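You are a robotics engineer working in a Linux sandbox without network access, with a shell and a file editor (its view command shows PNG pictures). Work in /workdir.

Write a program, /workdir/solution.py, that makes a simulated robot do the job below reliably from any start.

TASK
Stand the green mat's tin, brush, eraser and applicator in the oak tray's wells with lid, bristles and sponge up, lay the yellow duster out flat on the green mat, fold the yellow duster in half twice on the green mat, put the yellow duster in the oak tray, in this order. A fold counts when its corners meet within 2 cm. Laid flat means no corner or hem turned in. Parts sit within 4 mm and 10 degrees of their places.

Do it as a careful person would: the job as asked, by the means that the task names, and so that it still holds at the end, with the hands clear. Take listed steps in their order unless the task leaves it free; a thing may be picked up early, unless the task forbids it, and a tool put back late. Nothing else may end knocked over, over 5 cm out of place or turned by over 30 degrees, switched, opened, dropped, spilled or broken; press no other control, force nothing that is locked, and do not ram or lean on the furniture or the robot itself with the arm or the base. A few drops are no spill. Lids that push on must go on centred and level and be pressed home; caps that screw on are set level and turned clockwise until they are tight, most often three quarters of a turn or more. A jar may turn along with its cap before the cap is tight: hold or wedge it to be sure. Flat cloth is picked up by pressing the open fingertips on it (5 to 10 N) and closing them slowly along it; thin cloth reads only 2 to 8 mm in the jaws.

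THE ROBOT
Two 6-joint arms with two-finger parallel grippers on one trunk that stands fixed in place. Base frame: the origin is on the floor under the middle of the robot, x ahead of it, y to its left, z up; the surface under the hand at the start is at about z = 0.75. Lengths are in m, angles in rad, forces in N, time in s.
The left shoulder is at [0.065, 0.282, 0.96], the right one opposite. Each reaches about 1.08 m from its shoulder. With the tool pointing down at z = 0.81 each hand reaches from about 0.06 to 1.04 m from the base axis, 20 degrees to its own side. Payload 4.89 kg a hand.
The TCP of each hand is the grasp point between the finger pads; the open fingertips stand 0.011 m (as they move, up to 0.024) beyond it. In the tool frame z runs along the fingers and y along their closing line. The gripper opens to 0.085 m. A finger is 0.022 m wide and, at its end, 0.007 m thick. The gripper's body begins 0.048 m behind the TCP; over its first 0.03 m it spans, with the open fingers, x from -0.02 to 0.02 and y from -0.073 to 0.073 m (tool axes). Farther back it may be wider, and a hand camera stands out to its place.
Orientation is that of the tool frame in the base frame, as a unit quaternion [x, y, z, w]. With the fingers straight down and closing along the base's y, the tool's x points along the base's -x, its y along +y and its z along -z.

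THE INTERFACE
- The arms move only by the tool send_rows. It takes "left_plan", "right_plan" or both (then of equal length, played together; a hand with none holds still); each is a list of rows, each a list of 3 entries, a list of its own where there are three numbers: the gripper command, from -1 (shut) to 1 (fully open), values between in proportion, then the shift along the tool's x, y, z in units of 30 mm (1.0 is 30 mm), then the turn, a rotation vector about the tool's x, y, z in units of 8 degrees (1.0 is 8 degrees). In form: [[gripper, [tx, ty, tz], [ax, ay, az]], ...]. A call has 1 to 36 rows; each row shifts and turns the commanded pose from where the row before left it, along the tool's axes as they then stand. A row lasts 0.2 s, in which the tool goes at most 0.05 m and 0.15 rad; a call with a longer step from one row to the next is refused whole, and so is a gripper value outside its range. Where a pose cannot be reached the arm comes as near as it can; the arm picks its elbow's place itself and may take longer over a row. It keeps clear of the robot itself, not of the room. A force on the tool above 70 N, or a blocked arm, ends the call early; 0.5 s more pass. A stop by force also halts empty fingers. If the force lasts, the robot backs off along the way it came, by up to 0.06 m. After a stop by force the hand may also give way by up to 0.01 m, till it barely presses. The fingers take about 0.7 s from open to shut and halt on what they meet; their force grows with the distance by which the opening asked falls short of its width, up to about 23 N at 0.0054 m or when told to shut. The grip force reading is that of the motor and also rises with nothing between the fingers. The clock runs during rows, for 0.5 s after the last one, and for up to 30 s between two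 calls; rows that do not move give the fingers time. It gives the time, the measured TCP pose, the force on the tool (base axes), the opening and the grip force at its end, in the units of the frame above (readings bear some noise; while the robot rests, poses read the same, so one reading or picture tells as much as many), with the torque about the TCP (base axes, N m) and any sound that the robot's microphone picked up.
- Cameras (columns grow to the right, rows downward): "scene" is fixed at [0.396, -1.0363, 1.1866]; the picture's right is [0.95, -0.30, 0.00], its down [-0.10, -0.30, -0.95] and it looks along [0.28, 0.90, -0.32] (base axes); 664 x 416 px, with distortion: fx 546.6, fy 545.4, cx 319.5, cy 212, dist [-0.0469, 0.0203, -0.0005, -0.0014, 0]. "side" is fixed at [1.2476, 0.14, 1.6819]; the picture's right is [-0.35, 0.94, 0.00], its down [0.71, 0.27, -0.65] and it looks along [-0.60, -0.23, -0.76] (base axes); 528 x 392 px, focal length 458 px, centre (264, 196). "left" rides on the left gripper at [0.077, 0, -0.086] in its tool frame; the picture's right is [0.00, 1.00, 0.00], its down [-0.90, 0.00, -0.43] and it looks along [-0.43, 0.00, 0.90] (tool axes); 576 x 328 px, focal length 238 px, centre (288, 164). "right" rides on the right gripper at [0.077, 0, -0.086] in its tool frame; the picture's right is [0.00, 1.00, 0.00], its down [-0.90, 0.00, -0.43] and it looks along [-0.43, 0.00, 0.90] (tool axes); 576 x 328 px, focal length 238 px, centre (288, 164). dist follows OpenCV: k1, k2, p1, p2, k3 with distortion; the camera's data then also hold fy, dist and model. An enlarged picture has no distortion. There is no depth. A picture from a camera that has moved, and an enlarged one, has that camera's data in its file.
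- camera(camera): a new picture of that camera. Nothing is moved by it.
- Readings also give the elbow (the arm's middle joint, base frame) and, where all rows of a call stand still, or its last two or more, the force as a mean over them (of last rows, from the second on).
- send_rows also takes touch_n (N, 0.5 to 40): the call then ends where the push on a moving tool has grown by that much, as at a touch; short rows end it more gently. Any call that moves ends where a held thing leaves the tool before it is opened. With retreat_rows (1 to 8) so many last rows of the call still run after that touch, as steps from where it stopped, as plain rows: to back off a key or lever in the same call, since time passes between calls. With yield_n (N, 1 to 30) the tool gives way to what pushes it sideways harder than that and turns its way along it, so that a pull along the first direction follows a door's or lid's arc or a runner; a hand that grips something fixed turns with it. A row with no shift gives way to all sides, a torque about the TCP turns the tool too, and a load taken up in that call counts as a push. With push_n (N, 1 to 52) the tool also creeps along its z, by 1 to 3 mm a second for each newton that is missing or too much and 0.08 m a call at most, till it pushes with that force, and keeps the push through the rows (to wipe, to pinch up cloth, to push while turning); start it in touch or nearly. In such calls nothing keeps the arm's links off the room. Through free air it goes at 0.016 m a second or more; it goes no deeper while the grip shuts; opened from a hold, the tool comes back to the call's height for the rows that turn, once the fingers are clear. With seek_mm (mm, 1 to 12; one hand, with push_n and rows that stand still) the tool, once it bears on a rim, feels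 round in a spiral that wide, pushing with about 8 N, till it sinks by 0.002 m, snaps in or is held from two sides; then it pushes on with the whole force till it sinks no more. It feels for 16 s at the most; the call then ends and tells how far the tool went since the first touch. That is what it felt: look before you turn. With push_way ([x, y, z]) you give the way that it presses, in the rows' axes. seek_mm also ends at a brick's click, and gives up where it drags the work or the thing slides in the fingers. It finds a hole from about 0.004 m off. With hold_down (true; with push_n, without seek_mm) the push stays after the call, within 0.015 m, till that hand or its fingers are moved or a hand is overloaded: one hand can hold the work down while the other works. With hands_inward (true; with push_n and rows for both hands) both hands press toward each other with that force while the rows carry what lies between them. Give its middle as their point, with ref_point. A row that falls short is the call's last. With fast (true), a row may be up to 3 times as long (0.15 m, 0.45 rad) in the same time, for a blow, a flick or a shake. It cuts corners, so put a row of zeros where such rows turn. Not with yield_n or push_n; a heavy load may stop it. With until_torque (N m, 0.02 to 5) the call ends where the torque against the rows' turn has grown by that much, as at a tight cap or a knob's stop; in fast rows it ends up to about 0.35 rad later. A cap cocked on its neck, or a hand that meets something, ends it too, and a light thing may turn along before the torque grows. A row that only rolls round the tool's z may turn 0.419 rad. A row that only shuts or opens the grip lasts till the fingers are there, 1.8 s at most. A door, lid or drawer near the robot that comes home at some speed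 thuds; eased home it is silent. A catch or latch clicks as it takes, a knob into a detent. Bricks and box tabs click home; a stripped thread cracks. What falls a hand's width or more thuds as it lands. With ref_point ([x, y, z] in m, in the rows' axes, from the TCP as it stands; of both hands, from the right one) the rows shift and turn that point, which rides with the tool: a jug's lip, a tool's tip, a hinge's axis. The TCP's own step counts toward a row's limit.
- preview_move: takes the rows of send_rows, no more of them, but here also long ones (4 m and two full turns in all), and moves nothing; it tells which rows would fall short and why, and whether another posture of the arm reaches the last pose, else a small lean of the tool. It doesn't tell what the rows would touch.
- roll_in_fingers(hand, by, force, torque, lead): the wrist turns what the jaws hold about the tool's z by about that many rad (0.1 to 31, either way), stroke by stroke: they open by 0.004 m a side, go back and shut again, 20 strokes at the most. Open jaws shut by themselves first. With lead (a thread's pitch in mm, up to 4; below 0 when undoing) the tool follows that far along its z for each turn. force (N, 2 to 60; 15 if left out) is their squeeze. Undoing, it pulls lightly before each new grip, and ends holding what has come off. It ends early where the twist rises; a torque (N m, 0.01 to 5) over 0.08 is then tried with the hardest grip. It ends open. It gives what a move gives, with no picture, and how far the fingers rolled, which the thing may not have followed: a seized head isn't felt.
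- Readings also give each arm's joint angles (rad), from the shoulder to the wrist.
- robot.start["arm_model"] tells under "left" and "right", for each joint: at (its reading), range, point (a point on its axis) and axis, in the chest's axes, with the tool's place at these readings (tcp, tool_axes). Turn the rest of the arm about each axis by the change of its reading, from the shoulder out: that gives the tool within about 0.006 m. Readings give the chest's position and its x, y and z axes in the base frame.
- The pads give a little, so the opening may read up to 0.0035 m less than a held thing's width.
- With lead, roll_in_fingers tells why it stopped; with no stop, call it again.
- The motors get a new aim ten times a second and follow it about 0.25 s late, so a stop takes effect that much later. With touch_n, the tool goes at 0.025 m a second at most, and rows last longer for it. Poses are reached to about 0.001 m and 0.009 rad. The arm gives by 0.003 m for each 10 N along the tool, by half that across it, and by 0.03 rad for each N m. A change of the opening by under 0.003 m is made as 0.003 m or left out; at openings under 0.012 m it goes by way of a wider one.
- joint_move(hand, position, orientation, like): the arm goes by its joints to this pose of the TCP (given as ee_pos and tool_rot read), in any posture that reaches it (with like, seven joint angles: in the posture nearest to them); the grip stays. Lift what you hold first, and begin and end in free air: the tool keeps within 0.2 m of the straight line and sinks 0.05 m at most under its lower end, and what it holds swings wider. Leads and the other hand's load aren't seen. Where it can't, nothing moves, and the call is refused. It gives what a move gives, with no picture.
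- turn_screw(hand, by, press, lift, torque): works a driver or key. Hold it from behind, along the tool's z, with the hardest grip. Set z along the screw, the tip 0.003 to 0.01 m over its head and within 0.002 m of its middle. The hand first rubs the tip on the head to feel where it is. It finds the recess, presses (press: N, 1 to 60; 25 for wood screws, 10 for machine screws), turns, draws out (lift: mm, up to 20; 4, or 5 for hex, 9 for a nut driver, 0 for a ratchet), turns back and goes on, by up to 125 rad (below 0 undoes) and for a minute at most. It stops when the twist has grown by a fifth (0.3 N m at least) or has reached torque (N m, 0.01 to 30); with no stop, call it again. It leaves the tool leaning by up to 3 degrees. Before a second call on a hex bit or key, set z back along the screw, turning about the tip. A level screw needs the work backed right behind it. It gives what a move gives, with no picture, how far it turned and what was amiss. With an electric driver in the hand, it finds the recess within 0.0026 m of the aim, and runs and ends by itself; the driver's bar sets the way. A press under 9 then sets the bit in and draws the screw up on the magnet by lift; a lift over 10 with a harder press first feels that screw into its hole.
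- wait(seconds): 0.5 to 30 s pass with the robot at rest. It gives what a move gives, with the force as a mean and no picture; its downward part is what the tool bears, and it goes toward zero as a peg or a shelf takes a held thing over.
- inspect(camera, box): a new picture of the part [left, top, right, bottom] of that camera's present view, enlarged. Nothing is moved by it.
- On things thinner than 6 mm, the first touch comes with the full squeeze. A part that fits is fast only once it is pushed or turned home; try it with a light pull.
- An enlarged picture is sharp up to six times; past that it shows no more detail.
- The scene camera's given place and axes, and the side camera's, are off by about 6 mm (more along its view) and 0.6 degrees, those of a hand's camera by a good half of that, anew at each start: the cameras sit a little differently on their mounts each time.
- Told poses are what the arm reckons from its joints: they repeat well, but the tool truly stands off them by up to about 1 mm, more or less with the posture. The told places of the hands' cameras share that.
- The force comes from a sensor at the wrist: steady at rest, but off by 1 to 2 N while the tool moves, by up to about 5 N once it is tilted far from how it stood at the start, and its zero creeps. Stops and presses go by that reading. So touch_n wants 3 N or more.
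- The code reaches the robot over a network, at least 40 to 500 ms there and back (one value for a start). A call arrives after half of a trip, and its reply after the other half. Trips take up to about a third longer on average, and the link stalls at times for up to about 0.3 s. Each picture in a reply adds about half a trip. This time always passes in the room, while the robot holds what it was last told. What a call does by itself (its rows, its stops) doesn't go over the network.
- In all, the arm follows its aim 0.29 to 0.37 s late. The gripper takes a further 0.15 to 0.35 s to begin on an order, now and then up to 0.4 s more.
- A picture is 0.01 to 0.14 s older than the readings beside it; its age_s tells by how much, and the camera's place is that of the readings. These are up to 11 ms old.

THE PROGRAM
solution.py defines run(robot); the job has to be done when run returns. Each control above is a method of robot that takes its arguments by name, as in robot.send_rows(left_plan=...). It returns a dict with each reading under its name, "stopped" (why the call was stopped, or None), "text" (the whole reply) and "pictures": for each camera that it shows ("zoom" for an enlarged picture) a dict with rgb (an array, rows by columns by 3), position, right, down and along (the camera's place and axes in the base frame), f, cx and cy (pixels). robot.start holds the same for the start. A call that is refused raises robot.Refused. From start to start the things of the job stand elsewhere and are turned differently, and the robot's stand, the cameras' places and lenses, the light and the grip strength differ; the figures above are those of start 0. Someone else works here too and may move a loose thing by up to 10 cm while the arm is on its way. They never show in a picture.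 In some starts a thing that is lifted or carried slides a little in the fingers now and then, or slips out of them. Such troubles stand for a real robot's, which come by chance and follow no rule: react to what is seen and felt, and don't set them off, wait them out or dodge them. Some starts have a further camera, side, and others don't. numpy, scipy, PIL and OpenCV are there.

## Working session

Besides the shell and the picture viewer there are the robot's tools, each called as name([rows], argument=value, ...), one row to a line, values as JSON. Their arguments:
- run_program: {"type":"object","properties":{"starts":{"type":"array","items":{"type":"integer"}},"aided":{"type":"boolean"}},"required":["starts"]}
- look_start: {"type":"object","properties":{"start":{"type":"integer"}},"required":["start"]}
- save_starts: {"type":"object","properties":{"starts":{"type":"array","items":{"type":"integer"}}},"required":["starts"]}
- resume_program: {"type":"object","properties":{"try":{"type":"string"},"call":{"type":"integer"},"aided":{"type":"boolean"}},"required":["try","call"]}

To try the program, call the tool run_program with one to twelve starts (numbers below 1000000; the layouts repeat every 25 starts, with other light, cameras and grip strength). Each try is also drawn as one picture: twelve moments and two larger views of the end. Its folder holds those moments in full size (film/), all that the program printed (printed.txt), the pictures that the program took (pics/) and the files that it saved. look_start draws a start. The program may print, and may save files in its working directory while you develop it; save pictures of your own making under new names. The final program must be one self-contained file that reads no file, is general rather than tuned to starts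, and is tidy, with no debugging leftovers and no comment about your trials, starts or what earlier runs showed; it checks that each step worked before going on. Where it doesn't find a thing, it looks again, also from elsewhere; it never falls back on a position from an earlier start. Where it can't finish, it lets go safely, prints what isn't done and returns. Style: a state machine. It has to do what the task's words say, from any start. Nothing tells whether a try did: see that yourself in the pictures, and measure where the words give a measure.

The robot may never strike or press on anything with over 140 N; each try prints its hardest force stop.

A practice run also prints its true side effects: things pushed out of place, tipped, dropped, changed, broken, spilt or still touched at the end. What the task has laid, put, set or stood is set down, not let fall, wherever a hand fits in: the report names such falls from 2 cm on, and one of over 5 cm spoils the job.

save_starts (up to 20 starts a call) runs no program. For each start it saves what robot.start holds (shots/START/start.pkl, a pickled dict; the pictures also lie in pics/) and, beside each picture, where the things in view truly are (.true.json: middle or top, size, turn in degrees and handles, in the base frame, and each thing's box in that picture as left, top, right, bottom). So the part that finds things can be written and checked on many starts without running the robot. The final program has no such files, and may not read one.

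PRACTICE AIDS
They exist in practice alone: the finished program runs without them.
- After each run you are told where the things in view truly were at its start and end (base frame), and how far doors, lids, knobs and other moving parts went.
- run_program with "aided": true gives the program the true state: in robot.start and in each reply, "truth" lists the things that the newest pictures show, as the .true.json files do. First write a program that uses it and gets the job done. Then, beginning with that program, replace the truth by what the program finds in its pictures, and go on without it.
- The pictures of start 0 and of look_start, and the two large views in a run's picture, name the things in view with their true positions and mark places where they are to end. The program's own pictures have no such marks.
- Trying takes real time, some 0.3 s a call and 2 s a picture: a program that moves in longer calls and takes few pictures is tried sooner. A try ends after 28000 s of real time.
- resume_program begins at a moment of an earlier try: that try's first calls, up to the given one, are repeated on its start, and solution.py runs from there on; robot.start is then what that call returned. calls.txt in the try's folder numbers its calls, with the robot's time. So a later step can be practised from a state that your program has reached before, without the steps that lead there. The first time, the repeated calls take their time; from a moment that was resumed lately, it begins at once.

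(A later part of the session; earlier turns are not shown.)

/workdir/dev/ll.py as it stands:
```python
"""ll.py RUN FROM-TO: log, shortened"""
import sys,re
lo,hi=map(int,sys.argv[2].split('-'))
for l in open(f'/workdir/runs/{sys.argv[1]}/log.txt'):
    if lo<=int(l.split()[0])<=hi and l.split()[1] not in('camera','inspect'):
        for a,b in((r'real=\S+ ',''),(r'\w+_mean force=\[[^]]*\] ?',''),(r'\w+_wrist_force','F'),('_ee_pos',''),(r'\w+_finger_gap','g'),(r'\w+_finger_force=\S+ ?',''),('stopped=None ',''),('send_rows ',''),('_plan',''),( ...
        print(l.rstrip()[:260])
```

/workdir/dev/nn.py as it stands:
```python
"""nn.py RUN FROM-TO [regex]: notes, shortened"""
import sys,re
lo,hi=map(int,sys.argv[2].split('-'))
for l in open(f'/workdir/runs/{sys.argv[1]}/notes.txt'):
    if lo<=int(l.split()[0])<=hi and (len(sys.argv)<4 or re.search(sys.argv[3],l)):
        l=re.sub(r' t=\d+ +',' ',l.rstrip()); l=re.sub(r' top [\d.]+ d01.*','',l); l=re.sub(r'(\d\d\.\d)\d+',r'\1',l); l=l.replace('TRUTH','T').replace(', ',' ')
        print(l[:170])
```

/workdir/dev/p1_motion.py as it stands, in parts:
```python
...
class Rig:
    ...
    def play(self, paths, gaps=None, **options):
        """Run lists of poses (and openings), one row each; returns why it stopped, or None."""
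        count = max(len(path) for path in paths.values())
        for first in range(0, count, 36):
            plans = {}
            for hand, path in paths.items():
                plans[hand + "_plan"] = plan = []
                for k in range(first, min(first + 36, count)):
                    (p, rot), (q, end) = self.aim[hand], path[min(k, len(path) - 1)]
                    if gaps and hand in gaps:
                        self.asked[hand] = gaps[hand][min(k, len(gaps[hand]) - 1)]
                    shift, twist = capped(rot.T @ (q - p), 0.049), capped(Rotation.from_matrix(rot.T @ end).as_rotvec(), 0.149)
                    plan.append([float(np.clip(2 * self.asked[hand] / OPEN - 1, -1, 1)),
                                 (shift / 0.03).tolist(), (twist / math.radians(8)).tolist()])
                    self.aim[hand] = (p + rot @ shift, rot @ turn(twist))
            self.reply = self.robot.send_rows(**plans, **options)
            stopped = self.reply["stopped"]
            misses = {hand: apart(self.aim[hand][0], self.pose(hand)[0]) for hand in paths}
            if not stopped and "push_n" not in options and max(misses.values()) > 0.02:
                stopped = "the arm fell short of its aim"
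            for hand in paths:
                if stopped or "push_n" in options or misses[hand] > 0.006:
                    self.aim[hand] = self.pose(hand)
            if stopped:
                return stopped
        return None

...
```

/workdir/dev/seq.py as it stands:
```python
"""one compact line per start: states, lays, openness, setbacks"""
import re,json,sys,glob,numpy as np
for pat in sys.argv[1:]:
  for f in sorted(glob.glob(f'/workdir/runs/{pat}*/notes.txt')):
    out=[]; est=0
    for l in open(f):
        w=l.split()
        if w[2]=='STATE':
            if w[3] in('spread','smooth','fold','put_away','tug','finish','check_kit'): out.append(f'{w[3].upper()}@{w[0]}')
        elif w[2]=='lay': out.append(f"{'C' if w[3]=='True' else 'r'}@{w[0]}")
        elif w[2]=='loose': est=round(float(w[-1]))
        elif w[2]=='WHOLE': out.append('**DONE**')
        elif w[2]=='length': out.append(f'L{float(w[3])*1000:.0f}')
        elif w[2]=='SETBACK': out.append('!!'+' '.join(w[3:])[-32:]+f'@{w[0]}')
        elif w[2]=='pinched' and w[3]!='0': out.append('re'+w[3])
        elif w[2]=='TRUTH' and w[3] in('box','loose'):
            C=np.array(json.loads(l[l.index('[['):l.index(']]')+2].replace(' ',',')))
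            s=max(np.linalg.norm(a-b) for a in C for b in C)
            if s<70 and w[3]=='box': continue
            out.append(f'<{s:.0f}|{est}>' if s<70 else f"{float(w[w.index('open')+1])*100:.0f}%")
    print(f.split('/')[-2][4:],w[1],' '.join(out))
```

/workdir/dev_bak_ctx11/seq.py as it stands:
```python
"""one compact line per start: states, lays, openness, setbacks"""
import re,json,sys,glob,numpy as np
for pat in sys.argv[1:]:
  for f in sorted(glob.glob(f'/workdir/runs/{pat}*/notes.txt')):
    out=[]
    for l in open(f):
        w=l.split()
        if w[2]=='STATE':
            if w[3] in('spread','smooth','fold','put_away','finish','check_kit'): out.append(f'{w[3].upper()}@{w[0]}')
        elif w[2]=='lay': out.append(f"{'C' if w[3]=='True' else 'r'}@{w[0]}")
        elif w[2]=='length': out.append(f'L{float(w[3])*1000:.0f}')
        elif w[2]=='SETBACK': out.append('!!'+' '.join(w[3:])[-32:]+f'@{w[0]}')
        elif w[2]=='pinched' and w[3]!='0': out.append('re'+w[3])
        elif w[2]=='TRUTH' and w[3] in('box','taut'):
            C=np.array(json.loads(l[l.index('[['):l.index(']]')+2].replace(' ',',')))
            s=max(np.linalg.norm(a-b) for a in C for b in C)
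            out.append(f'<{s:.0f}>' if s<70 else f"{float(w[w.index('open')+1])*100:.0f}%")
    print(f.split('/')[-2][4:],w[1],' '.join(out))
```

run_program(starts=[100,101,103,104,105,106,107,112,114,118,120,123], aided=true)

```text
start 100: the program ran to its end; ended at 1253 s after 646 calls; force stops 0; side effects: none; picture: runs/084_start100/film.png
truly, at the start (base frame, m): red dubbin tin middle [0.521, 0.118, 0.773], turned 77.0 degrees; goat-hair buffing brush middle [0.54, 0.037, 0.779], turned -4.0 degrees; sponge-tipped applicator middle [0.542, -0.092, 0.794], turned -90.0 degrees; suede eraser middle [0.527, -0.018, 0.781], turned 10.0 degrees; yellow duster middle [0.605, 0.263, 0.768], its own corners [[0.503, 0.282, 0.759], [0.525, 0.203, 0.759], [0.692, 0.275, 0.751], [0.612, 0.379, 0.751]], 28% lying open; green mat top [0.7, -0.31, 0.759], turned -180.0 degrees; oak tray top [0.808, 0.025, 0.765], turned -180.0 degrees; steel applicator holder middle [0.542, -0.092, 0.766], turned -90.0 degrees; green mat middle [0.7, -0.19, 0.754], turned -90.0 degrees; canvas white lid middle [0.8, 0.31, 0.764], turned -105.0 degrees; canvas white tin middle [0.8, 0.31, 0.758], turned -105.0 degrees; black polish dauber middle [0.812, 0.43, 0.764], turned 10.0 degrees; black polish lid middle [0.81, 0.21, 0.764], turned -80.0 degrees; black polish tin middle [0.81, 0.21, 0.758], turned -80.0 degrees; white-bristled dauber middle [0.813, 0.49, 0.764], turned 5.0 degrees; oak valet tray middle [0.762, 0.025, 0.774], turned -90.0 degrees
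truly, at the end (base frame, m): red dubbin tin middle [0.664, 0.089, 0.779], turned 116.0 degrees; goat-hair buffing brush middle [0.642, -0.013, 0.785], turned -90.0 degrees; sponge-tipped applicator middle [0.686, -0.048, 0.796], turned -50.0 degrees; suede eraser middle [0.687, 0.011, 0.787], turned -90.0 degrees; yellow duster middle [0.806, 0.029, 0.768], its own corners [[0.876, -0.037, 0.766], [0.867, -0.049, 0.766], [0.87, -0.049, 0.77], [0.866, -0.046, 0.775]], 26% lying open; green mat top [0.7, -0.31, 0.759], turned -180.0 degrees; oak tray top [0.808, 0.025, 0.765], turned -180.0 degrees
truly, parts that move: brown carton back bottom flap turns from 90 (shut) to 0 (open) degrees: 0 at the start, 0 to 0 on the way, 0 at the end; brown carton right bottom flap turns from 90 (shut) to 0 (open) degrees: -0 at the start, -0 to -0 on the way, -0 at the end; brown carton front bottom flap turns from 90 (shut) to 0 (open) degrees: 0 at the start, 0 to 0 on the way, 0 at the end; brown carton left bottom flap turns from 90 (shut) to 0 (open) degrees: 0 at the start, 0 to 0 on the way, 0 at the end

start 101: the program ran to its end; ended at 1205 s after 590 calls; force stops 0; side effects: none; picture: runs/084_start101/film.png
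truly, at the start (base frame, m): red dubbin tin middle [0.709, 0.241, 0.773], turned -167.0 degrees; goat-hair buffing brush middle [0.67, 0.138, 0.779], turned -46.0 degrees; sponge-tipped applicator middle [0.692, 0.008, 0.794], turned -90.0 degrees; suede eraser middle [0.641, 0.055, 0.781], turned 1.0 degrees; yellow duster middle [0.73, 0.434, 0.765], its own corners [[0.626, 0.467, 0.751], [0.628, 0.387, 0.76], [0.809, 0.44, 0.751], [0.78, 0.547, 0.753]], 33% lying open; green mat top [0.85, -0.21, 0.759], turned 180.0 degrees; oak tray top [0.958, 0.125, 0.765], turned 180.0 degrees; steel applicator holder middle [0.692, 0.008, 0.766], turned -90.0 degrees; green mat middle [0.85, -0.09, 0.754], turned -90.0 degrees; canvas white lid middle [0.95, 0.41, 0.764], turned -105.0 degrees; canvas white tin middle [0.95, 0.41, 0.758], turned -105.0 degrees; black polish dauber middle [0.962, 0.53, 0.764], turned 10.0 degrees; black polish lid middle [0.96, 0.31, 0.764], turned -80.0 degrees
truly, at the end (base frame, m): red dubbin tin middle [0.815, 0.188, 0.779], turned -133.0 degrees; goat-hair buffing brush middle [0.791, 0.087, 0.785], turned -90.0 degrees; sponge-tipped applicator middle [0.837, 0.052, 0.796], turned -50.0 degrees; suede eraser middle [0.836, 0.11, 0.787], turned -90.0 degrees; yellow duster middle [0.958, 0.125, 0.768], its own corners [[1.019, 0.064, 0.785], [1.023, 0.054, 0.773], [1.025, 0.05, 0.768], [1.021, 0.051, 0.767]], 25% lying open; green mat top [0.85, -0.21, 0.759], turned 180.0 degrees; oak tray top [0.958, 0.125, 0.765], turned 180.0 degrees
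truly, parts that move: brown carton right bottom flap turns from 90 (shut) to 0 (open) degrees: -0 at the start, -0 to -0 on the way, -0 at the end; brown carton back bottom flap turns from 90 (shut) to 0 (open) degrees: 0 at the start, 0 to 0 on the way, 0 at the end; brown carton front bottom flap turns from 90 (shut) to 0 (open) degrees: 0 at the start, 0 to 0 on the way, 0 at the end; brown carton left bottom flap turns from 90 (shut) to 0 (open) degrees: 0 at the start, 0 to 0 on the way, 0 at the end
stow: the tin had to be stood level on the mat first

start 103: the program ran to its end; ended at 1269 s after 581 calls; force stops 0; side effects: none; picture: runs/084_start103/film.png
truly, at the start (base frame, m): red dubbin tin middle [0.692, 0.165, 0.773], turned -90.0 degrees; goat-hair buffing brush middle [0.69, 0.087, 0.779], turned -4.0 degrees; sponge-tipped applicator middle [0.692, -0.042, 0.794], turned -90.0 degrees; suede eraser middle [0.709, 0.012, 0.781], turned -175.0 degrees; yellow duster middle [0.755, 0.303, 0.766], its own corners [[0.657, 0.342, 0.751], [0.661, 0.261, 0.758], [0.848, 0.306, 0.751], [0.777, 0.405, 0.751]], 29% lying open; green mat top [0.85, -0.26, 0.759], turned 180.0 degrees; oak tray top [0.958, 0.075, 0.765], turned 180.0 degrees; steel applicator holder middle [0.692, -0.042, 0.766], turned -90.0 degrees; black polish dauber middle [0.962, 0.48, 0.764], turned 10.0 degrees; canvas white lid middle [0.95, 0.36, 0.764], turned -105.0 degrees; canvas white tin middle [0.95, 0.36, 0.758], turned -105.0 degrees; green mat middle [0.85, -0.14, 0.754], turned -90.0 degrees; white-bristled dauber middle [0.963, 0.54, 0.764], turned 5.0 degrees
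truly, at the end (base frame, m): red dubbin tin middle [0.814, 0.139, 0.779], turned -70.0 degrees; goat-hair buffing brush middle [0.791, 0.036, 0.785], turned -90.0 degrees; sponge-tipped applicator middle [0.836, 0.002, 0.796], turned -51.0 degrees; suede eraser middle [0.835, 0.06, 0.787], turned 90.0 degrees; yellow duster middle [0.804, -0.234, 0.761], its own corners [[0.936, -0.076, 0.76], [0.643, -0.108, 0.76], [0.682, -0.394, 0.772], [0.96, -0.362, 0.765]], 98% lying open; green mat top [0.85, -0.26, 0.759], turned 180.0 degrees; oak tray top [0.958, 0.075, 0.765], turned 180.0 degrees
lay_out: a hand was stopped: the arm fell short of its aim
fold: a hand was stopped: the arm fell short of its aim
spread: no two opposite corners of the duster could be taken
Not done: the duster laid flat
Not done: the duster folded twice
Not done: the duster in the tray

start 104: the program ran to its end; ended at 1301 s after 529 calls; force stops 0; side effects: none; picture: runs/084_start104/film.png
truly, at the start (base frame, m): red dubbin tin middle [0.698, 0.041, 0.773], turned -107.0 degrees; goat-hair buffing brush middle [0.69, -0.063, 0.779], turned -4.0 degrees; sponge-tipped applicator middle [0.692, -0.192, 0.794], turned -90.0 degrees; suede eraser middle [0.657, -0.116, 0.781], turned -102.0 degrees; yellow duster middle [0.744, 0.194, 0.766], its own corners [[0.623, 0.215, 0.757], [0.657, 0.143, 0.761], [0.831, 0.201, 0.751], [0.744, 0.295, 0.751]], 29% lying open; green mat top [0.85, -0.41, 0.759], turned 180.0 degrees; oak tray top [0.958, -0.075, 0.765], turned 180.0 degrees; steel applicator holder middle [0.692, -0.192, 0.766], turned -90.0 degrees; green mat middle [0.85, -0.29, 0.754], turned -90.0 degrees
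truly, at the end (base frame, m): red dubbin tin middle [0.814, -0.01, 0.779], turned -86.0 degrees; goat-hair buffing brush middle [0.791, -0.113, 0.785], turned 90.0 degrees; sponge-tipped applicator middle [0.836, -0.148, 0.796], turned -109.0 degrees; suede eraser middle [0.837, -0.09, 0.787], turned -90.0 degrees; yellow duster middle [0.694, -0.446, 0.757], its own corners [[0.869, -0.539, 0.768], [0.693, -0.572, 0.768], [0.581, -0.34, 0.701], [0.75, -0.306, 0.77]], 73% lying open; green mat top [0.85, -0.41, 0.759], turned 180.0 degrees; oak tray top [0.958, -0.075, 0.765], turned 180.0 degrees
truly, parts that move: brown carton back bottom flap turns from 90 (shut) to 0 (open) degrees: 0 at the start, 0 to 0 on the way, 0 at the end; brown carton right bottom flap turns from 90 (shut) to 0 (open) degrees: -0 at the start, -0 to -0 on the way, -0 at the end; brown carton front bottom flap turns from 90 (shut) to 0 (open) degrees: 0 at the start, 0 to 0 on the way, 0 at the end; brown carton left bottom flap turns from 90 (shut) to 0 (open) degrees: 0 at the start, 0 to 0 on the way, 0 at the end
spread: a hand was stopped: the arm fell short of its aim
fold: a hand was stopped: the arm fell short of its aim
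Not done: the duster laid flat
Not done: the duster folded twice
Not done: the duster in the tray

start 105: the program ran to its end; ended at 1257 s after 640 calls; force stops 0; side effects: none; picture: runs/084_start105/film.png
truly, at the start (base frame, m): red dubbin tin middle [0.536, 0.186, 0.773], turned 81.0 degrees; goat-hair buffing brush middle [0.54, 0.087, 0.779], turned -4.0 degrees; sponge-tipped applicator middle [0.542, -0.042, 0.794], turned -90.0 degrees; suede eraser middle [0.482, -0.088, 0.781], turned -158.0 degrees; yellow duster middle [0.61, 0.346, 0.766], its own corners [[0.518, 0.379, 0.751], [0.513, 0.301, 0.76], [0.711, 0.343, 0.751], [0.696, 0.427, 0.751]], 32% lying open; green mat top [0.7, -0.26, 0.759], turned -180.0 degrees; oak tray top [0.808, 0.075, 0.765], turned -180.0 degrees; steel applicator holder middle [0.542, -0.042, 0.766], turned -90.0 degrees; canvas white lid middle [0.8, 0.36, 0.764], turned -105.0 degrees; green mat middle [0.7, -0.14, 0.754], turned -90.0 degrees; canvas white tin middle [0.8, 0.36, 0.758], turned -105.0 degrees; black polish lid middle [0.81, 0.26, 0.764], turned -80.0 degrees; black polish tin middle [0.81, 0.26, 0.758], turned -80.0 degrees; black polish dauber middle [0.812, 0.48, 0.764], turned 10.0 degrees; white-bristled dauber middle [0.813, 0.54, 0.764], turned 5.0 degrees; oak valet tray middle [0.762, 0.075, 0.774], turned -90.0 degrees
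truly, at the end (base frame, m): red dubbin tin middle [0.664, 0.139, 0.779], turned 102.0 degrees; goat-hair buffing brush middle [0.641, 0.038, 0.785], turned -90.0 degrees; sponge-tipped applicator middle [0.687, 0.002, 0.796], turned -50.0 degrees; suede eraser middle [0.686, 0.062, 0.787], turned 90.0 degrees; yellow duster middle [0.673, -0.203, 0.762], its own corners [[0.831, -0.331, 0.76], [0.789, -0.049, 0.76], [0.54, -0.154, 0.773], [0.538, -0.352, 0.759]], 85% lying open; green mat top [0.7, -0.26, 0.759], turned -180.0 degrees; oak tray top [0.808, 0.075, 0.765], turned -180.0 degrees; beige rag middle [0.642, -0.619, 0.767], its own corners [[0.653, -0.625, 0.753], [0.725, -0.666, 0.753], [0.575, -0.721, 0.757], [0.57, -0.579, 0.753]], 38% lying open
stow: the eraser had to be stood level on the mat first
fold: the strip's end did not come to lie straight
Not done: the duster laid flat
Not done: the duster folded twice
Not done: the duster in the tray

start 106: the program ran to its end; ended at 1280 s after 584 calls; force stops 0; side effects: none; picture: runs/084_start106/film.png
truly, at the start (base frame, m): red dubbin tin middle [0.549, 0.095, 0.773], turned -114.0 degrees; goat-hair buffing brush middle [0.613, -0.021, 0.779], turned 79.0 degrees; sponge-tipped applicator middle [0.592, -0.142, 0.794], turned -90.0 degrees; suede eraser middle [0.598, -0.094, 0.781], turned 3.0 degrees; yellow duster middle [0.633, 0.281, 0.765], its own corners [[0.531, 0.286, 0.751], [0.553, 0.21, 0.761], [0.731, 0.298, 0.751], [0.617, 0.38, 0.751]], 30% lying open; green mat top [0.75, -0.36, 0.759], turned 180.0 degrees; oak tray top [0.858, -0.025, 0.765], turned 180.0 degrees; steel applicator holder middle [0.592, -0.142, 0.766], turned -90.0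 degrees; green mat middle [0.75, -0.24, 0.754], turned -90.0 degrees
truly, at the end (base frame, m): red dubbin tin middle [0.714, 0.039, 0.779], turned -94.0 degrees; goat-hair buffing brush middle [0.692, -0.064, 0.785], turned 90.0 degrees; sponge-tipped applicator middle [0.736, -0.099, 0.796], turned -50.0 degrees; suede eraser middle [0.736, -0.038, 0.787], turned -90.0 degrees; yellow duster middle [0.707, -0.369, 0.764], its own corners [[0.691, -0.556, 0.76], [0.84, -0.312, 0.771], [0.574, -0.208, 0.763], [0.791, -0.348, 0.764]], 51% lying open; green mat top [0.75, -0.36, 0.759], turned -180.0 degrees; oak tray top [0.858, -0.025, 0.765], turned -180.0 degrees
truly, parts that move: brown carton back bottom flap turns from 90 (shut) to 0 (open) degrees: 0 at the start, 0 to 0 on the way, 0 at the end; brown carton right bottom flap turns from 90 (shut) to 0 (open) degrees: -0 at the start, -0 to -0 on the way, -0 at the end; brown carton front bottom flap turns from 90 (shut) to 0 (open) degrees: 0 at the start, 0 to 0 on the way, 0 at the end; brown carton left bottom flap turns from 90 (shut) to 0 (open) degrees: 0 at the start, 0 to 0 on the way, 0 at the end
Not done: the duster laid flat
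Not done: the duster folded twice
Not done: the duster in the tray

start 107: the program ran to its end; ended at 1385 s after 730 calls; force stops 0; side effects: none; picture: runs/084_start107/film.png
truly, at the start (base frame, m): red dubbin tin middle [0.556, 0.215, 0.773], turned 130.0 degrees; goat-hair buffing brush middle [0.59, 0.137, 0.779], turned -4.0 degrees; sponge-tipped applicator middle [0.592, 0.008, 0.794], turned -90.0 degrees; suede eraser middle [0.533, 0.027, 0.781], turned -106.0 degrees; yellow duster middle [0.648, 0.433, 0.767], its own corners [[0.562, 0.451, 0.751], [0.57, 0.38, 0.765], [0.734, 0.445, 0.751], [0.641, 0.527, 0.751]], 26% lying open; green mat top [0.75, -0.21, 0.759], turned 180.0 degrees; oak tray top [0.858, 0.125, 0.765], turned 180.0 degrees; steel applicator holder middle [0.592, 0.008, 0.766], turned -90.0 degrees; green mat middle [0.75, -0.09, 0.754], turned -90.0 degrees; oak valet tray middle [0.812, 0.125, 0.774], turned -90.0 degrees; black polish lid middle [0.86, 0.31, 0.764], turned -80.0 degrees; canvas white lid middle [0.85, 0.41, 0.764], turned -105.0 degrees; black polish tin middle [0.86, 0.31, 0.758], turned -80.0 degrees; canvas white tin middle [0.85, 0.41, 0.758], turned -105.0 degrees
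truly, at the end (base frame, m): red dubbin tin middle [0.714, 0.189, 0.779], turned 143.0 degrees; goat-hair buffing brush middle [0.69, 0.087, 0.785], turned -90.0 degrees; sponge-tipped applicator middle [0.736, 0.052, 0.796], turned -50.0 degrees; suede eraser middle [0.736, 0.11, 0.787], turned -90.0 degrees; yellow duster middle [0.723, -0.146, 0.777], its own corners [[0.824, -0.151, 0.76], [0.663, -0.157, 0.759], [0.563, -0.175, 0.762], [0.748, -0.197, 0.761]], 28% lying open; green mat top [0.75, -0.21, 0.759], turned 180.0 degrees; oak tray top [0.858, 0.125, 0.765], turned 180.0 degrees; beige rag middle [0.692, -0.569, 0.767], its own corners [[0.703, -0.575, 0.753], [0.775, -0.616, 0.753], [0.624, -0.672, 0.757], [0.62, -0.529, 0.753]], 38% lying open
stow: the eraser had to be stood level on the mat first
fold: the strip's end did not come to lie straight
spread: no two opposite corners of the duster could be taken
Not done: the duster laid flat
Not done: the duster folded twice
Not done: the duster in the tray

start 112: the program ran to its end; ended at 1260 s after 611 calls; force stops 0; side effects: none; picture: runs/084_start112/film.png
truly, at the start (base frame, m): red dubbin tin middle [0.595, 0.165, 0.773], turned 38.0 degrees; goat-hair buffing brush middle [0.64, 0.087, 0.779], turned -4.0 degrees; sponge-tipped applicator middle [0.642, -0.042, 0.794], turned -90.0 degrees; suede eraser middle [0.606, 0.03, 0.781], turned -43.0 degrees; yellow duster middle [0.71, 0.305, 0.766], its own corners [[0.605, 0.318, 0.767], [0.624, 0.246, 0.758], [0.807, 0.33, 0.751], [0.699, 0.389, 0.751]], 29% lying open; green mat top [0.8, -0.26, 0.759], turned 180.0 degrees; oak tray top [0.908, 0.075, 0.765], turned 180.0 degrees; steel applicator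 holder middle [0.642, -0.042, 0.766], turned -90.0 degrees; green mat middle [0.8, -0.14, 0.754], turned -90.0 degrees; canvas white lid middle [0.9, 0.36, 0.764], turned -105.0 degrees; black polish dauber middle [0.912, 0.48, 0.764], turned 10.0 degrees; canvas white tin middle [0.9, 0.36, 0.758], turned -105.0 degrees; white-bristled dauber middle [0.913, 0.54, 0.764], turned 5.0 degrees; black polish lid middle [0.91, 0.26, 0.764], turned -80.0 degrees; oak valet tray middle [0.862, 0.075, 0.774], turned -90.0 degrees; black polish tin middle [0.91, 0.26, 0.758], turned -80.0 degrees
truly, at the end (base frame, m): red dubbin tin middle [0.764, 0.139, 0.779], turned 56.0 degrees; goat-hair buffing brush middle [0.742, 0.037, 0.785], turned -90.0 degrees; sponge-tipped applicator middle [0.786, 0.002, 0.796], turned -50.0 degrees; suede eraser middle [0.786, 0.06, 0.787], turned -90.0 degrees; yellow duster middle [0.677, -0.192, 0.763], its own corners [[0.613, -0.261, 0.771], [0.629, -0.253, 0.767], [0.602, -0.262, 0.76], [0.614, -0.266, 0.76]], 27% lying open; green mat top [0.8, -0.26, 0.759], turned 180.0 degrees; oak tray top [0.908, 0.075, 0.765], turned 180.0 degrees
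truly, parts that move: brown carton back bottom flap turns from 90 (shut) to 0 (open) degrees: 0 at the start, 0 to 0 on the way, 0 at the end; brown carton right bottom flap turns from 90 (shut) to 0 (open) degrees: -0 at the start, -0 to -0 on the way, -0 at the end; brown carton back wall turns from 90 (shut) to 0 (open) degrees: 178 at the start, 178 to 178 on the way, 178 at the end; brown carton front bottom flap turns from 90 (shut) to 0 (open) degrees: 0 at the start, 0 to 0 on the way, 0 at the end; brown carton left bottom flap turns from 90 (shut) to 0 (open) degrees: 0 at the start, 0 to 0 on the way, 0 at the end; brown carton left wall turns from 90 (shut) to 0 (open) degrees: 2 at the start, 2 to 2 on the way, 2 at the end
stow: it slipped out of the fingers
lay_out: a hand was stopped: stopped in row 27 (left hand): the held thing left the tool; the commanded pose is now the measured one
fold: the strip's end did not come to lie straight
Not done: the duster folded twice
Not done: the duster in the tray

start 114: the program ran to its end; ended at 1243 s after 594 calls; force stops 0; side effects: none; picture: runs/084_start114/film.png
truly, at the start (base frame, m): red dubbin tin middle [0.569, 0.167, 0.772], turned -39.0 degrees; goat-hair buffing brush middle [0.556, 0.05, 0.779], turned -123.0 degrees; sponge-tipped applicator middle [0.592, -0.092, 0.794], turned -90.0 degrees; suede eraser middle [0.592, -0.027, 0.781], turned -10.0 degrees; yellow duster middle [0.64, 0.336, 0.767], its own corners [[0.547, 0.338, 0.751], [0.563, 0.262, 0.76], [0.737, 0.366, 0.751], [0.657, 0.458, 0.751]], 28% lying open; green mat top [0.75, -0.31, 0.759], turned 180.0 degrees; oak tray top [0.858, 0.025, 0.765], turned 180.0 degrees; green mat middle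 [0.75, -0.19, 0.754], turned -90.0 degrees; steel applicator holder middle [0.592, -0.092, 0.766], turned -90.0 degrees; canvas white lid middle [0.85, 0.31, 0.764], turned -105.0 degrees; black polish lid middle [0.86, 0.21, 0.764], turned -80.0 degrees; canvas white tin middle [0.85, 0.31, 0.758], turned -105.0 degrees; black polish tin middle [0.86, 0.21, 0.758], turned -80.0 degrees; black polish dauber middle [0.862, 0.43, 0.764], turned 10.0 degrees; oak valet tray middle [0.812, 0.025, 0.774], turned -90.0 degrees
truly, at the end (base frame, m): red dubbin tin middle [0.714, 0.09, 0.779], turned 13.0 degrees; goat-hair buffing brush middle [0.692, -0.013, 0.785], turned -90.0 degrees; sponge-tipped applicator middle [0.736, -0.048, 0.796], turned -50.0 degrees; suede eraser middle [0.735, 0.01, 0.787], turned -90.0 degrees; yellow duster middle [0.859, 0.025, 0.768], its own corners [[0.925, -0.048, 0.778], [0.922, -0.045, 0.766], [0.923, -0.05, 0.766], [0.924, -0.047, 0.767]], 26% lying open; green mat top [0.75, -0.31, 0.759], turned -180.0 degrees; oak tray top [0.858, 0.025, 0.765], turned -180.0 degrees
stow: the tin had to be stood level on the mat first

start 118: the program ran to its end; ended at 1163 s after 549 calls; force stops 0; side effects: none; picture: runs/084_start118/film.png
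truly, at the start (base frame, m): red dubbin tin middle [0.626, 0.123, 0.773], turned -157.0 degrees; goat-hair buffing brush middle [0.64, 0.037, 0.779], turned -4.0 degrees; sponge-tipped applicator middle [0.642, -0.092, 0.794], turned -90.0 degrees; suede eraser middle [0.59, -0.051, 0.781], turned 61.0 degrees; yellow duster middle [0.667, 0.306, 0.77], its own corners [[0.584, 0.334, 0.755], [0.58, 0.26, 0.76], [0.769, 0.305, 0.751], [0.673, 0.401, 0.758]], 24% lying open; green mat top [0.8, -0.31, 0.759], turned 180.0 degrees; oak tray top [0.908, 0.025, 0.765], turned 180.0 degrees; steel applicator holder middle [0.642, -0.092, 0.766], turned -90.0 degrees; green mat middle [0.8, -0.19, 0.754], turned -90.0 degrees; oak valet tray middle [0.862, 0.025, 0.774], turned -90.0 degrees; canvas white lid middle [0.9, 0.31, 0.764], turned -105.0 degrees; canvas white tin middle [0.9, 0.31, 0.758], turned -105.0 degrees; black polish dauber middle [0.912, 0.43, 0.764], turned 10.0 degrees
truly, at the end (base frame, m): red dubbin tin middle [0.764, 0.089, 0.779], turned -122.0 degrees; goat-hair buffing brush middle [0.741, -0.012, 0.785], turned -90.0 degrees; sponge-tipped applicator middle [0.785, -0.048, 0.796], turned -50.0 degrees; suede eraser middle [0.786, 0.01, 0.787], turned 90.0 degrees; yellow duster middle [0.912, 0.024, 0.768], its own corners [[0.977, -0.042, 0.772], [0.982, -0.041, 0.766], [0.986, -0.042, 0.771], [0.976, -0.027, 0.774]], 26% lying open; green mat top [0.8, -0.31, 0.759], turned -180.0 degrees; oak tray top [0.908, 0.025, 0.765], turned -180.0 degrees
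truly, parts that move: brown carton back bottom flap turns from 90 (shut) to 0 (open) degrees: 0 at the start, 0 to 0 on the way, 0 at the end; brown carton right bottom flap turns from 90 (shut) to 0 (open) degrees: -0 at the start, -0 to -0 on the way, -0 at the end; brown carton front bottom flap turns from 90 (shut) to 0 (open) degrees: 0 at the start, 0 to 0 on the way, 0 at the end; brown carton left bottom flap turns from 90 (shut) to 0 (open) degrees: 0 at the start, 0 to 0 on the way, 0 at the end

start 120: the program ran to its end; ended at 1286 s after 591 calls; force stops 0; side effects: none; picture: runs/084_start120/film.png
truly, at the start (base frame, m): red dubbin tin middle [0.654, 0.109, 0.773], turned -142.0 degrees; goat-hair buffing brush middle [0.611, -0.043, 0.779], turned -93.0 degrees; sponge-tipped applicator middle [0.642, -0.142, 0.794], turned -90.0 degrees; suede eraser middle [0.589, -0.167, 0.781], turned -71.0 degrees; yellow duster middle [0.697, 0.272, 0.767], its own corners [[0.594, 0.292, 0.767], [0.609, 0.218, 0.76], [0.791, 0.275, 0.751], [0.755, 0.376, 0.759]], 28% lying open; green mat top [0.8, -0.36, 0.759], turned 180.0 degrees; oak tray top [0.908, -0.025, 0.765], turned 180.0 degrees; black polish dauber middle [0.912, 0.38, 0.764], turned 10.0 degrees; canvas white lid middle [0.9, 0.26, 0.764], turned -105.0 degrees; canvas white tin middle [0.9, 0.26, 0.758], turned -105.0 degrees; white-bristled dauber middle [0.913, 0.44, 0.764], turned 5.0 degrees; black polish lid middle [0.91, 0.16, 0.764], turned -80.0 degrees; black polish tin middle [0.91, 0.16, 0.758], turned -80.0 degrees; steel applicator holder middle [0.642, -0.142, 0.766], turned -90.0 degrees; neutral wax lid middle [1.01, 0.31, 0.764], turned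 -90.0 degrees; neutral wax tin middle [1.01, 0.31, 0.758], turned -90.0 degrees
truly, at the end (base frame, m): red dubbin tin middle [0.764, 0.039, 0.779], turned -139.0 degrees; goat-hair buffing brush middle [0.741, -0.063, 0.785], turned -90.0 degrees; sponge-tipped applicator middle [0.786, -0.099, 0.796], turned -110.0 degrees; suede eraser middle [0.786, -0.039, 0.787], turned -90.0 degrees; yellow duster middle [0.68, -0.446, 0.761], its own corners [[0.891, -0.443, 0.76], [0.653, -0.553, 0.773], [0.552, -0.309, 0.759], [0.664, -0.557, 0.784]], 50% lying open; green mat top [0.8, -0.36, 0.759], turned 180.0 degrees; oak tray top [0.908, -0.025, 0.765], turned -180.0 degrees
truly, parts that move: brown carton back bottom flap turns from 90 (shut) to 0 (open) degrees: 0 at the start, 0 to 0 on the way, 0 at the end; brown carton right bottom flap turns from 90 (shut) to 0 (open) degrees: -0 at the start, -0 to -0 on the way, -0 at the end; brown carton front bottom flap turns from 90 (shut) to 0 (open) degrees: 0 at the start, 0 to 0 on the way, 0 at the end; brown carton left bottom flap turns from 90 (shut) to 0 (open) degrees: 0 at the start, 0 to 0 on the way, 0 at the end
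stow: the tin had to be stood level on the mat first
stow: it slipped out of the fingers
check_tray: the duster does not lie as a folded square
Not done: the duster laid flat
Not done: the duster folded twice
Not done: the duster in the tray

start 123: the program ran to its end; ended at 1308 s after 617 calls; force stops 1, the hardest at 70 N; side effects: none; picture: runs/084_start123/film.png
truly, at the start (base frame, m): red dubbin tin middle [0.592, 0.015, 0.773], turned -90.0 degrees; goat-hair buffing brush middle [0.598, -0.08, 0.779], turned -70.0 degrees; sponge-tipped applicator middle [0.592, -0.192, 0.794], turned -90.0 degrees; suede eraser middle [0.531, -0.118, 0.781], turned -61.0 degrees; yellow duster middle [0.622, 0.151, 0.767], its own corners [[0.537, 0.183, 0.751], [0.53, 0.105, 0.759], [0.717, 0.154, 0.751], [0.619, 0.238, 0.751]], 26% lying open; green mat top [0.75, -0.41, 0.759], turned -180.0 degrees; oak tray top [0.858, -0.075, 0.765], turned -180.0 degrees; steel applicator holder middle [0.592, -0.192, 0.766], turned -90.0 degrees; green mat middle [0.75, -0.29, 0.754], turned -90.0 degrees; canvas white lid middle [0.85, 0.21, 0.764], turned -105.0 degrees; canvas white tin middle [0.85, 0.21, 0.758], turned -105.0 degrees; black polish lid middle [0.86, 0.11, 0.764], turned -80.0 degrees; black polish tin middle [0.86, 0.11, 0.758], turned -80.0 degrees; black polish dauber middle [0.862, 0.33, 0.764], turned 10.0 degrees
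truly, at the end (base frame, m): red dubbin tin middle [0.713, -0.011, 0.779], turned -49.0 degrees; goat-hair buffing brush middle [0.692, -0.112, 0.785], turned -90.0 degrees; sponge-tipped applicator middle [0.737, -0.148, 0.796], turned -50.0 degrees; suede eraser middle [0.736, -0.089, 0.787], turned -90.0 degrees; yellow duster middle [0.685, -0.414, 0.766], its own corners [[0.695, -0.613, 0.76], [0.806, -0.376, 0.76], [0.572, -0.279, 0.779], [0.779, -0.351, 0.779]], 46% lying open; green mat top [0.75, -0.41, 0.759], turned -180.0 degrees; oak tray top [0.858, -0.075, 0.765], turned -180.0 degrees; steel applicator holder middle [0.592, -0.192, 0.766], turned -90.0 degrees
stow: the eraser had to be stood level on the mat first
lay_out: a hand was stopped: the arm fell short of its aim
lay_out: a hand was stopped: the arm fell short of its aim
lay_out: a hand was stopped: the arm fell short of its aim
fold: a hand was stopped: the arm fell short of its aim
lay_out: a hand was stopped: the arm fell short of its aim
fold: a hand was stopped: the arm fell short of its aim
spread: no two opposite corners of the duster could be taken
Not done: the duster laid flat
Not done: the duster folded twice
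Not done: the duster in the tray
```

```bash
cd /workdir/dev; sed -i "s/out.append(f'{w\[3\].upper()}@{w\[0\]}')/out.append(f'{w[3].upper()[:2]}@{w[0]}')/" seq.py; ./py seq.py 084
```

```text
start100 t=1247 CH@118 SP@152 L359 53% r@188 87% C@205 98% SM@221 99% FO@235 <9|7> TU@274 <10|7> PU@295 <16|5> **DONE** SP@321 L273 L301 L342 49% r@385 42% r@402 42% SP@418 L318 L361 53% r@466 re1 96% SM@487 97% FO@501 <26|25> <18|15> <16|13> <16|13> TU@582 <18|12> PU@603 <16|8> **DONE** CH@629
start101 t=1199 !! be stood level on the mat first@43 CH@141 SP@175 L287 L274 L330 L332 L357 51% r@277 75% r@293 78% r@310 78% r@327 83% r@344 re1 79% SP@369 L356 71% C@404 re1 94% C@426 95% SM@443 95% FO@457 <32|14> <24|6> TU@510 <23|6> PU@531 <23|5> <23|6> **DONE** CH@573
start103 t=1264 CH@120 SP@154 L339 56% r@192 79% C@212 re1 88% C@233 !!d: the arm fell short of its aim@240 27% SP@255 L276 L237 L359 55% r@322 88% C@339 96% SM@356 98% FO@370 !!d: the arm fell short of its aim@392 SP@402 L224 L226 L233 L242 L308 !!ers of the duster could be taken@492 SP@500 L352 44% r@532 80% r@549 94% C@566
start104 t=1294 CH@136 SP@155 L345 52% r@193 re1 85% SP@214 L374 !!d: the arm fell short of its aim@235 SP@246 L330 L358 50% r@297 83% r@314 87% C@330 96% SM@346 97% FO@360 !!d: the arm fell short of its aim@382 SP@394 re1 L239 L344 50% r@448 60% r@465 53% SP@482 L345 49% r@514
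start105 t=1252 !! be stood level on the mat first@92 CH@142 SP@176 L328 L335 L334 L314 L341 46% r@275 99% SM@292 99% FO@306 <18|17> <13|9> TU@359 <12|6> PU@380 <10|5> **DONE** SP@406 L280 L268 L350 37% r@480 86% C@496 96% SM@512 99% FO@526 !!end did not come to lie straight@553 SP@557 L380 55% r@589 64% r@605 79% r@625
start106 t=1275 CH@121 SP@155 L364 51% r@194 85% C@211 98% SM@227 99% FO@241 <10|9> TU@280 <9|10> PU@301 <8|9> **DONE** SP@328 L349 47% r@360 81% r@377 89% C@394 96% SM@410 99% r@427 re1 89% r@448 88% SP@464 L296 L354 40% r@518 44% r@534 re1 46% SP@554 L350
start107 t=1381 !! be stood level on the mat first@92 CH@140 SP@174 L280 L288 L351 53% r@262 63% r@279 71% r@296 85% C@316 98% SM@332 98% FO@346 <14|8> TU@385 <10|7> PU@406 <9|5> **DONE** SP@432 L278 L229 L345 41% r@499 66% r@516 95% SM@532 95% SM@549 95% C@566 98% SM@582 99% FO@599 !!end did not come to lie straight@626 SP@630 L261 L276 L293 L299 L302 !!ers of the duster could be taken@720 SP@728
start112 t=1255 !!it slipped out of the fingers@63 CH@135 SP@169 L381 58% r@207 !!ded pose is now the measured one@214 23% SP@227 L365 57% r@262 90% C@279 98% SM@296 98% FO@310 !!end did not come to lie straight@337 SP@341 L328 L339 54% r@392 98% C@409 97% C@426 88% r@442 88% r@459 86% SP@476 L350 57% r@514 76% r@531 98% C@548 100% SM@564 100% FO@578
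start114 t=1237 !! be stood level on the mat first@43 CH@142 SP@176 L323 L319 L346 51% r@244 90% C@261 97% SM@277 98% FO@291 <11|8> TU@330 <10|7> PU@351 <9|7> **DONE** SP@377 L342 42% r@409 81% r@426 88% C@443 97% SM@460 99% FO@477 <14|9> TU@516 <12|6> PU@537 <13|5> <13|4> **DONE** CH@577
start118 t=1157 CH@119 SP@153 L311 L329 L350 48% r@220 86% r@237 82% r@254 96% C@274 96% C@291 95% SM@308 96% SP@325 L360 54% r@363 67% r@379 76% r@395 93% C@412 94% SM@429 99% FO@446 <20|15> TU@485 <17|10> PU@506 <18|6> **DONE** CH@532
start120 t=1279 !! be stood level on the mat first@42 !!it slipped out of the fingers@83 CH@173 SP@192 L313 L295 L312 L309 L344 53% r@312 76% r@329 94% r@346 90% C@363 97% SM@379 99% FO@393 <19|12> TU@432 <23|9> PU@453 <37|9> !! does not lie as a folded square@490 SP@493 L264 L290 L306 L380 50% r@576
start123 t=1302 !! be stood level on the mat first@92 CH@142 SP@176 L345 56% r@215 !!d: the arm fell short of its aim@228 85% r@239 !!d: the arm fell short of its aim@251 89% r@268 !!d: the arm fell short of its aim@280 89% C@291 98% SM@307 100% FO@325 !!d: the arm fell short of its aim@347 SP@357 L380 47% r@390 !!d: the arm fell short of its aim@402 89% C@413 97% SM@429 98% SM@443 98% FO@457 !!d: the arm fell short of its aim@479 SP@489 L260 L254 L288 L305 L331 !!ers of the duster could be taken@579 SP@587 L342
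```

```bash
cd /workdir/dev
for s in 103 104 123; do echo == $s; grep -E "out of reach|above 70|blocked" ../runs/084_start$s/log.txt | sed -E "s/real=[0-9.]+ //; s/stopped=None //; s/[a-z]+_(wrist_force|mean force)=\[[^]]*\] ?//g; s/[a-z]+_finger_(gap|force)=[0-9.]+ ?//g; s/_ee_pos//g; s/_plan//g; s/out of reach, approached as far as the arm can/OOR/; s/\(1 is at the shoulder\)//; s/send_rows//" | cut -c1-250; done
```

```text
== 103
240  {'left': 30, 'right': 30} time=476.0 left=[0.6816, -0.1957, 0.9419] right=[0.9272, -0.1908, 0.9201] right hand OOR=row 7 (row 7: joint 6 at its end ; short by 0.026 m and 0.035 rad)
392  {'left': 27, 'right': 27} time=826.6 left=[0.6648, -0.164, 1.0029] right=[0.657, -0.2234, 0.9282] right hand OOR=row 9 (row 9: the arm would meet the other arm; short by 0.006 m and 0.052 rad)
== 104
235  {'left': 6} time=509.8 left=[0.8335, -0.2871, 0.9387] left hand OOR=row 1 (row 1: joint 3 at its end ; short by 0.003 m and 0.07 rad) right=[0.7573, -0.2458, 1.3105] 
382  {'left': 27, 'right': 27} time=911.3 left=[0.6614, -0.3112, 0.9983] right=[0.6531, -0.3628, 0.9034] right hand OOR=row 8 (row 8: the arm would meet the other arm; short by 0.015 m and 0.105 rad)
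388  {'left': 34} time=927.9 left=[0.7774, -0.3552, 1.1896] left hand OOR=row 15 (row 15: joint 3 at its end ; short by 0.008 m and 0.035 rad) right=[0.42, -0.4213, 1.0799] 
390  {'left': 8} time=931.8 left=[0.7767, -0.3544, 1.2205] left hand OOR=row 4 (row 4: joint 3 at its end ; short by 0.011 m and 0.122 rad) right=[0.42, -0.4212, 1.0799] 
391  {'left': 3} time=933.1 left=[0.776, -0.3527, 1.2227] left hand OOR=row 1 (row 1: joint 3 at its end ; short by 0.029 m and 0.14 rad) right=[0.4201, -0.4212, 1.0799] 
393  {'left': 8, 'right': 8} time=936.2 left=[0.7755, -0.3521, 1.2234] left hand OOR=row 1 (row 1: joint 3 at its end ; short by 0.007 m and 0.122 rad) right=[0.4199, -0.421, 1.0901] 
394  {'left': 3, 'right': 3} time=937.5 left=[0.7747, -0.3516, 1.2257] left hand OOR=row 1 (row 1: joint 3 at its end ; short by 0.041 m and 0.14 rad) right=[0.4197, -0.4194, 1.1386] 
395  {'left': 6, 'right': 6} time=938.7 left=[0.774, -0.3511, 1.2249] left hand OOR=row 1 (row 1: joint 3 at its end ; short by 0.003 m and 0.122 rad) right=[0.42, -0.4195, 1.1389] 
== 123
228  {'left': 6, 'right': 6} time=423.5 left=[0.4995, -0.379, 0.8034] left hand OOR=row 3 (row 3: the arm would meet the other arm; short by 0.004 m and 0.0 rad) right=[0.6086, -0.6209, 0.8059] 
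231  {'left': 8, 'right': 8} time=426.6 left=[0.4996, -0.3791, 0.8084] left hand OOR=row 1 (row 1: the arm would meet the other arm; short by 0.005 m and 0.0 rad) right=[0.6086, -0.6216, 0.8154] 
232  {'left': 3, 'right': 3} time=427.7 left=[0.4992, -0.3789, 0.8097] left hand OOR=row 1 (row 1: the arm would meet the other arm; short by 0.047 m and 0.0 rad) right=[0.6086, -0.6204, 0.8646] 
233  {'left': 6, 'right': 6} time=428.8 left=[0.4992, -0.3785, 0.8271] left hand OOR=row 1 (row 1: the arm would meet the other arm; short by 0.013 m and 0.0 rad) right=[0.6088, -0.6205, 0.8763] 
251  {'left': 6, 'right': 6} time=477.7 left=[0.5011, -0.3826, 0.8101] left hand OOR=row 4 (row 4: the arm would meet the other arm; short by 0.016 m and 0.0 rad) right=[0.6067, -0.6177, 0.8236] 
254  {'left': 7, 'right': 7} time=480.9 left=[0.5012, -0.3823, 0.816] left hand OOR=row 1 (row 1: the arm would meet the other arm; short by 0.006 m and 0.0 rad) right=[0.6067, -0.6171, 0.8362] 
255  {'left': 3, 'right': 3} time=482.0 left=[0.5012, -0.3825, 0.8221] left hand OOR=row 1 (row 1: the arm would meet the other arm; short by 0.043 m and 0.0 rad) right=[0.6072, -0.6184, 0.8838] 
280  {'left': 6, 'right': 6} time=537.6 left=[0.4989, -0.3765, 0.8064] left hand OOR=row 4 (row 4: the arm would meet the other arm; short by 0.016 m and 0.0 rad) right=[0.6074, -0.6236, 0.8232] 
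283  {'left': 8, 'right': 8} time=540.4 left=[0.4989, -0.3768, 0.8095] left hand OOR=row 1 (row 1: the arm would meet the other arm; short by 0.006 m and 0.0 rad) right=[0.6079, -0.6232, 0.8338] 
284  {'left': 3, 'right': 3} time=541.5 left=[0.4991, -0.3767, 0.8128] left hand OOR=row 1 (row 1: the arm would meet the other arm; short by 0.046 m and 0.0 rad) right=[0.6071, -0.624, 0.883] 
285  {'left': 5, 'right': 5} time=542.6 left=[0.4987, -0.3766, 0.8262] left hand OOR=row 1 (row 1: the arm would meet the other arm; short by 0.03 m and 0.0 rad) right=[0.6078, -0.6233, 0.8908] 
347  {'left': 27, 'right': 27} time=681.4 left=[0.5759, -0.3071, 1.0034] right=[0.5686, -0.365, 0.9191] right hand OOR=row 9 (row 9: the arm would meet the other arm; short by 0.015 m and 0.105 rad) stops so far=1, the hardest at 70 N
402  {'left': 6, 'right': 6} time=826.3 left=[0.4994, -0.3792, 0.8072] left hand OOR=row 4 (row 4: the arm would meet the other arm; short by 0.016 m and 0.0 rad) right=[0.6083, -0.6226, 0.8254] stops so far=1, the hardest at 70 N
405  {'left': 8, 'right': 8} time=829.6 left=[0.4994, -0.379, 0.8125] left hand OOR=row 1 (row 1: the arm would meet the other arm; short by 0.005 m and 0.0 rad) right=[0.6084, -0.6226, 0.8353] stops so far=1, the hardest at 70 N
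406  {'left': 3, 'right': 3} time=830.8 left=[0.4994, -0.3791, 0.8152] left hand OOR=row 1 (row 1: the arm would meet the other arm; short by 0.046 m and 0.0 rad) right=[0.6081, -0.6221, 0.885] stops so far=1, the hardest at 70 N
479  {'left': 27, 'right': 27} time=991.7 left=[0.5815, -0.3149, 0.9918] left hand OOR=row 8 (row 8: the arm would meet the other arm; short by 0.005 m and 0.017 rad) right=[0.5687, -0.3664, 0.9208] stops so far=1, the hardest at 70 N
```

```bash
cd /workdir/dev && n=$(grep -n "stops so far" ../runs/084_start123/log.txt | head -1 | cut -d: -f1); echo $n; ./py ll.py 084_start123 $((n-5))-$((n+2)); ./py nn.py 084_start123 $((n-15))-$((n+12)); ./py nn.py 084_start103 226-241; grep -h strip ../runs/084_*/notes.txt | grep -v TRUTH | grep -v SETB| cut -d' ' -f3- | sort | uniq -c
```

```text
317
312 {right: 6} time=613.4 left=[0.418 0.416 1.079] F=[0.0 -0.6 -0.3] g=0.019 right=[0.552 -0.522 0.822] F=[-0.8 0.1 0.0] g=0.0
313 {right: 2} time=614.7 left=[0.418 0.416 1.079] F=[-0.2 -0.6 -0.2] g=0.019 right=[0.552 -0.523 0.899] F=[-1.3 -0.3 -0.2] g=0.0
314 {right: 15} time=618.6 left=[0.417 0.416 1.079] F=[-0.3 -0.5 -0.4] g=0.019 right=[0.58 -0.262 0.811] F=[-1.1 0.2 0.3] g=0.0
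315 {right: 7} time=620.9 left=[0.418 0.416 1.079] F=[-0.3 -0.7 -0.2] g=0.019 right=[0.559 -0.240 0.786] F=[-0.8 0.1 0.0] g=0.0
316 {right: 4 push_n: 3} time=622.6 left=[0.418 0.416 1.079] F=[-0.6 -0.6 -0.2] g=0.019 right=[0.559 -0.240 0.782] F=[-1.3 -0.1 1.6] g=0.0
317 {right: 6} stopped=stopped in row 2 (right hand): the force on the tool passed its limit at 70 N (the readings are from after the stop) time=623.6 left=[0.418 0.416 1.079] F=[-0.3 -0.4 0.0] g=0.019 right=[0.559 -0.240 0.784] F=[-1.0 0.0 1.7] g=0.0
318 {right: 3} time=625.1 left=[0.418 0.416 1.079] F=[-0.2 -0.8 -0.4] g=0.019 right=[0.559 -0.240 0.822] F=[-0.6 0.2 -0.1] g=0.0
319 {right: 2} time=626.3 left=[0.418 0.416 1.079] F=[-0.1 -0.7 -0.2] g=0.019 right=[0.559 -0.241 0.899] F=[-1.2 -0.1 -0.2] g=0.0
303 STATE lay_out
306 box [0.6911 -0.3821] -0.5582 [293.9 297.1] corners [[-2.981 1.02] [-2.366 -2.744] [-5.671 0.8797] [-8.354 -1.012]] fill 0.9969
307 T box [[837 -531 760] [834 -236 763] [561 -236 772] [551 -530 774]] open 0.98
307 STATE smooth
324 box [0.6858 -0.3851] -0.007379 [298.8 298.8] corners [[-2.145 2.239] [-3.874 -3.122] [-3.522 -0.9303] [-1.306 -1.882]] fill 0.9991
325 T box [[834 -533 760] [832 -239 763] [540 -241 770] [542 -536 770]] open 1
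325 STATE fold
325 strip [-0.02 -0.065] -0.2
226 T hang [[993 -391 811] [985 -100 785] [980 -79 1047] [1028 -367 1025]] open 0.13
229 STATE lay_out
232 box [0.808 -0.2544] -0.2857 [261.7 296.0] corners [[-3.832 -3.421] [-7.159 1.907] [-2.768 -1.798] [6.955 2.003]] fill 1.001
233 T box [[932 -405 760] [939 -107 760] [689 -102 762] [726 -394 761]] open 0.88
233 hem 0.04824 0.2501 0.9 [0.6937 -0.3837] [0.9177 -0.3902] [0.0291 0.9996]
233 hem 0.0115 0.2968 0.9 [0.9216 -0.1215] [0.9156 -0.3922] [-0.9998 0.02216]
233 hem 0.03366 0.266 0.06 [0.6837 -0.1189] [0.9236 -0.1236] [-0.01928 -0.9998]
233 hem 0.009254 0.2947 0 [0.6864 -0.1162] [0.6949 -0.3848] [0.9995 0.03162]
233 lay True [-0.04675 -0.1] 5 0.266
239 pinched 0 [[left 0.036 0 0.0032] [right 0.036 0.06 0.0026]] [0.0019 0.0026]
240 SETBACK a hand was stopped: the arm fell short of its aim
241 T setback [[937 -386 760] [936 -185 896] [695 -196 916] [731 -385 762]] open 0.59
      4 strip [-0.02 -0.065] -0.2
      1 strip [-0.02 -0.07] -0.2
      2 strip [-0.024 -0.07] -0.2
      1 strip [-0.04 -0.055] -0.2
      1 strip [-0.04 -0.065] -0.2
      4 strip [-0.04 -0.07] -0.2
      1 strip [-0.04 -0.07] -0.2042
      2 strip [0.028 -0.07] -0.2
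      2 strip [0.031 -0.07] -0.2
```

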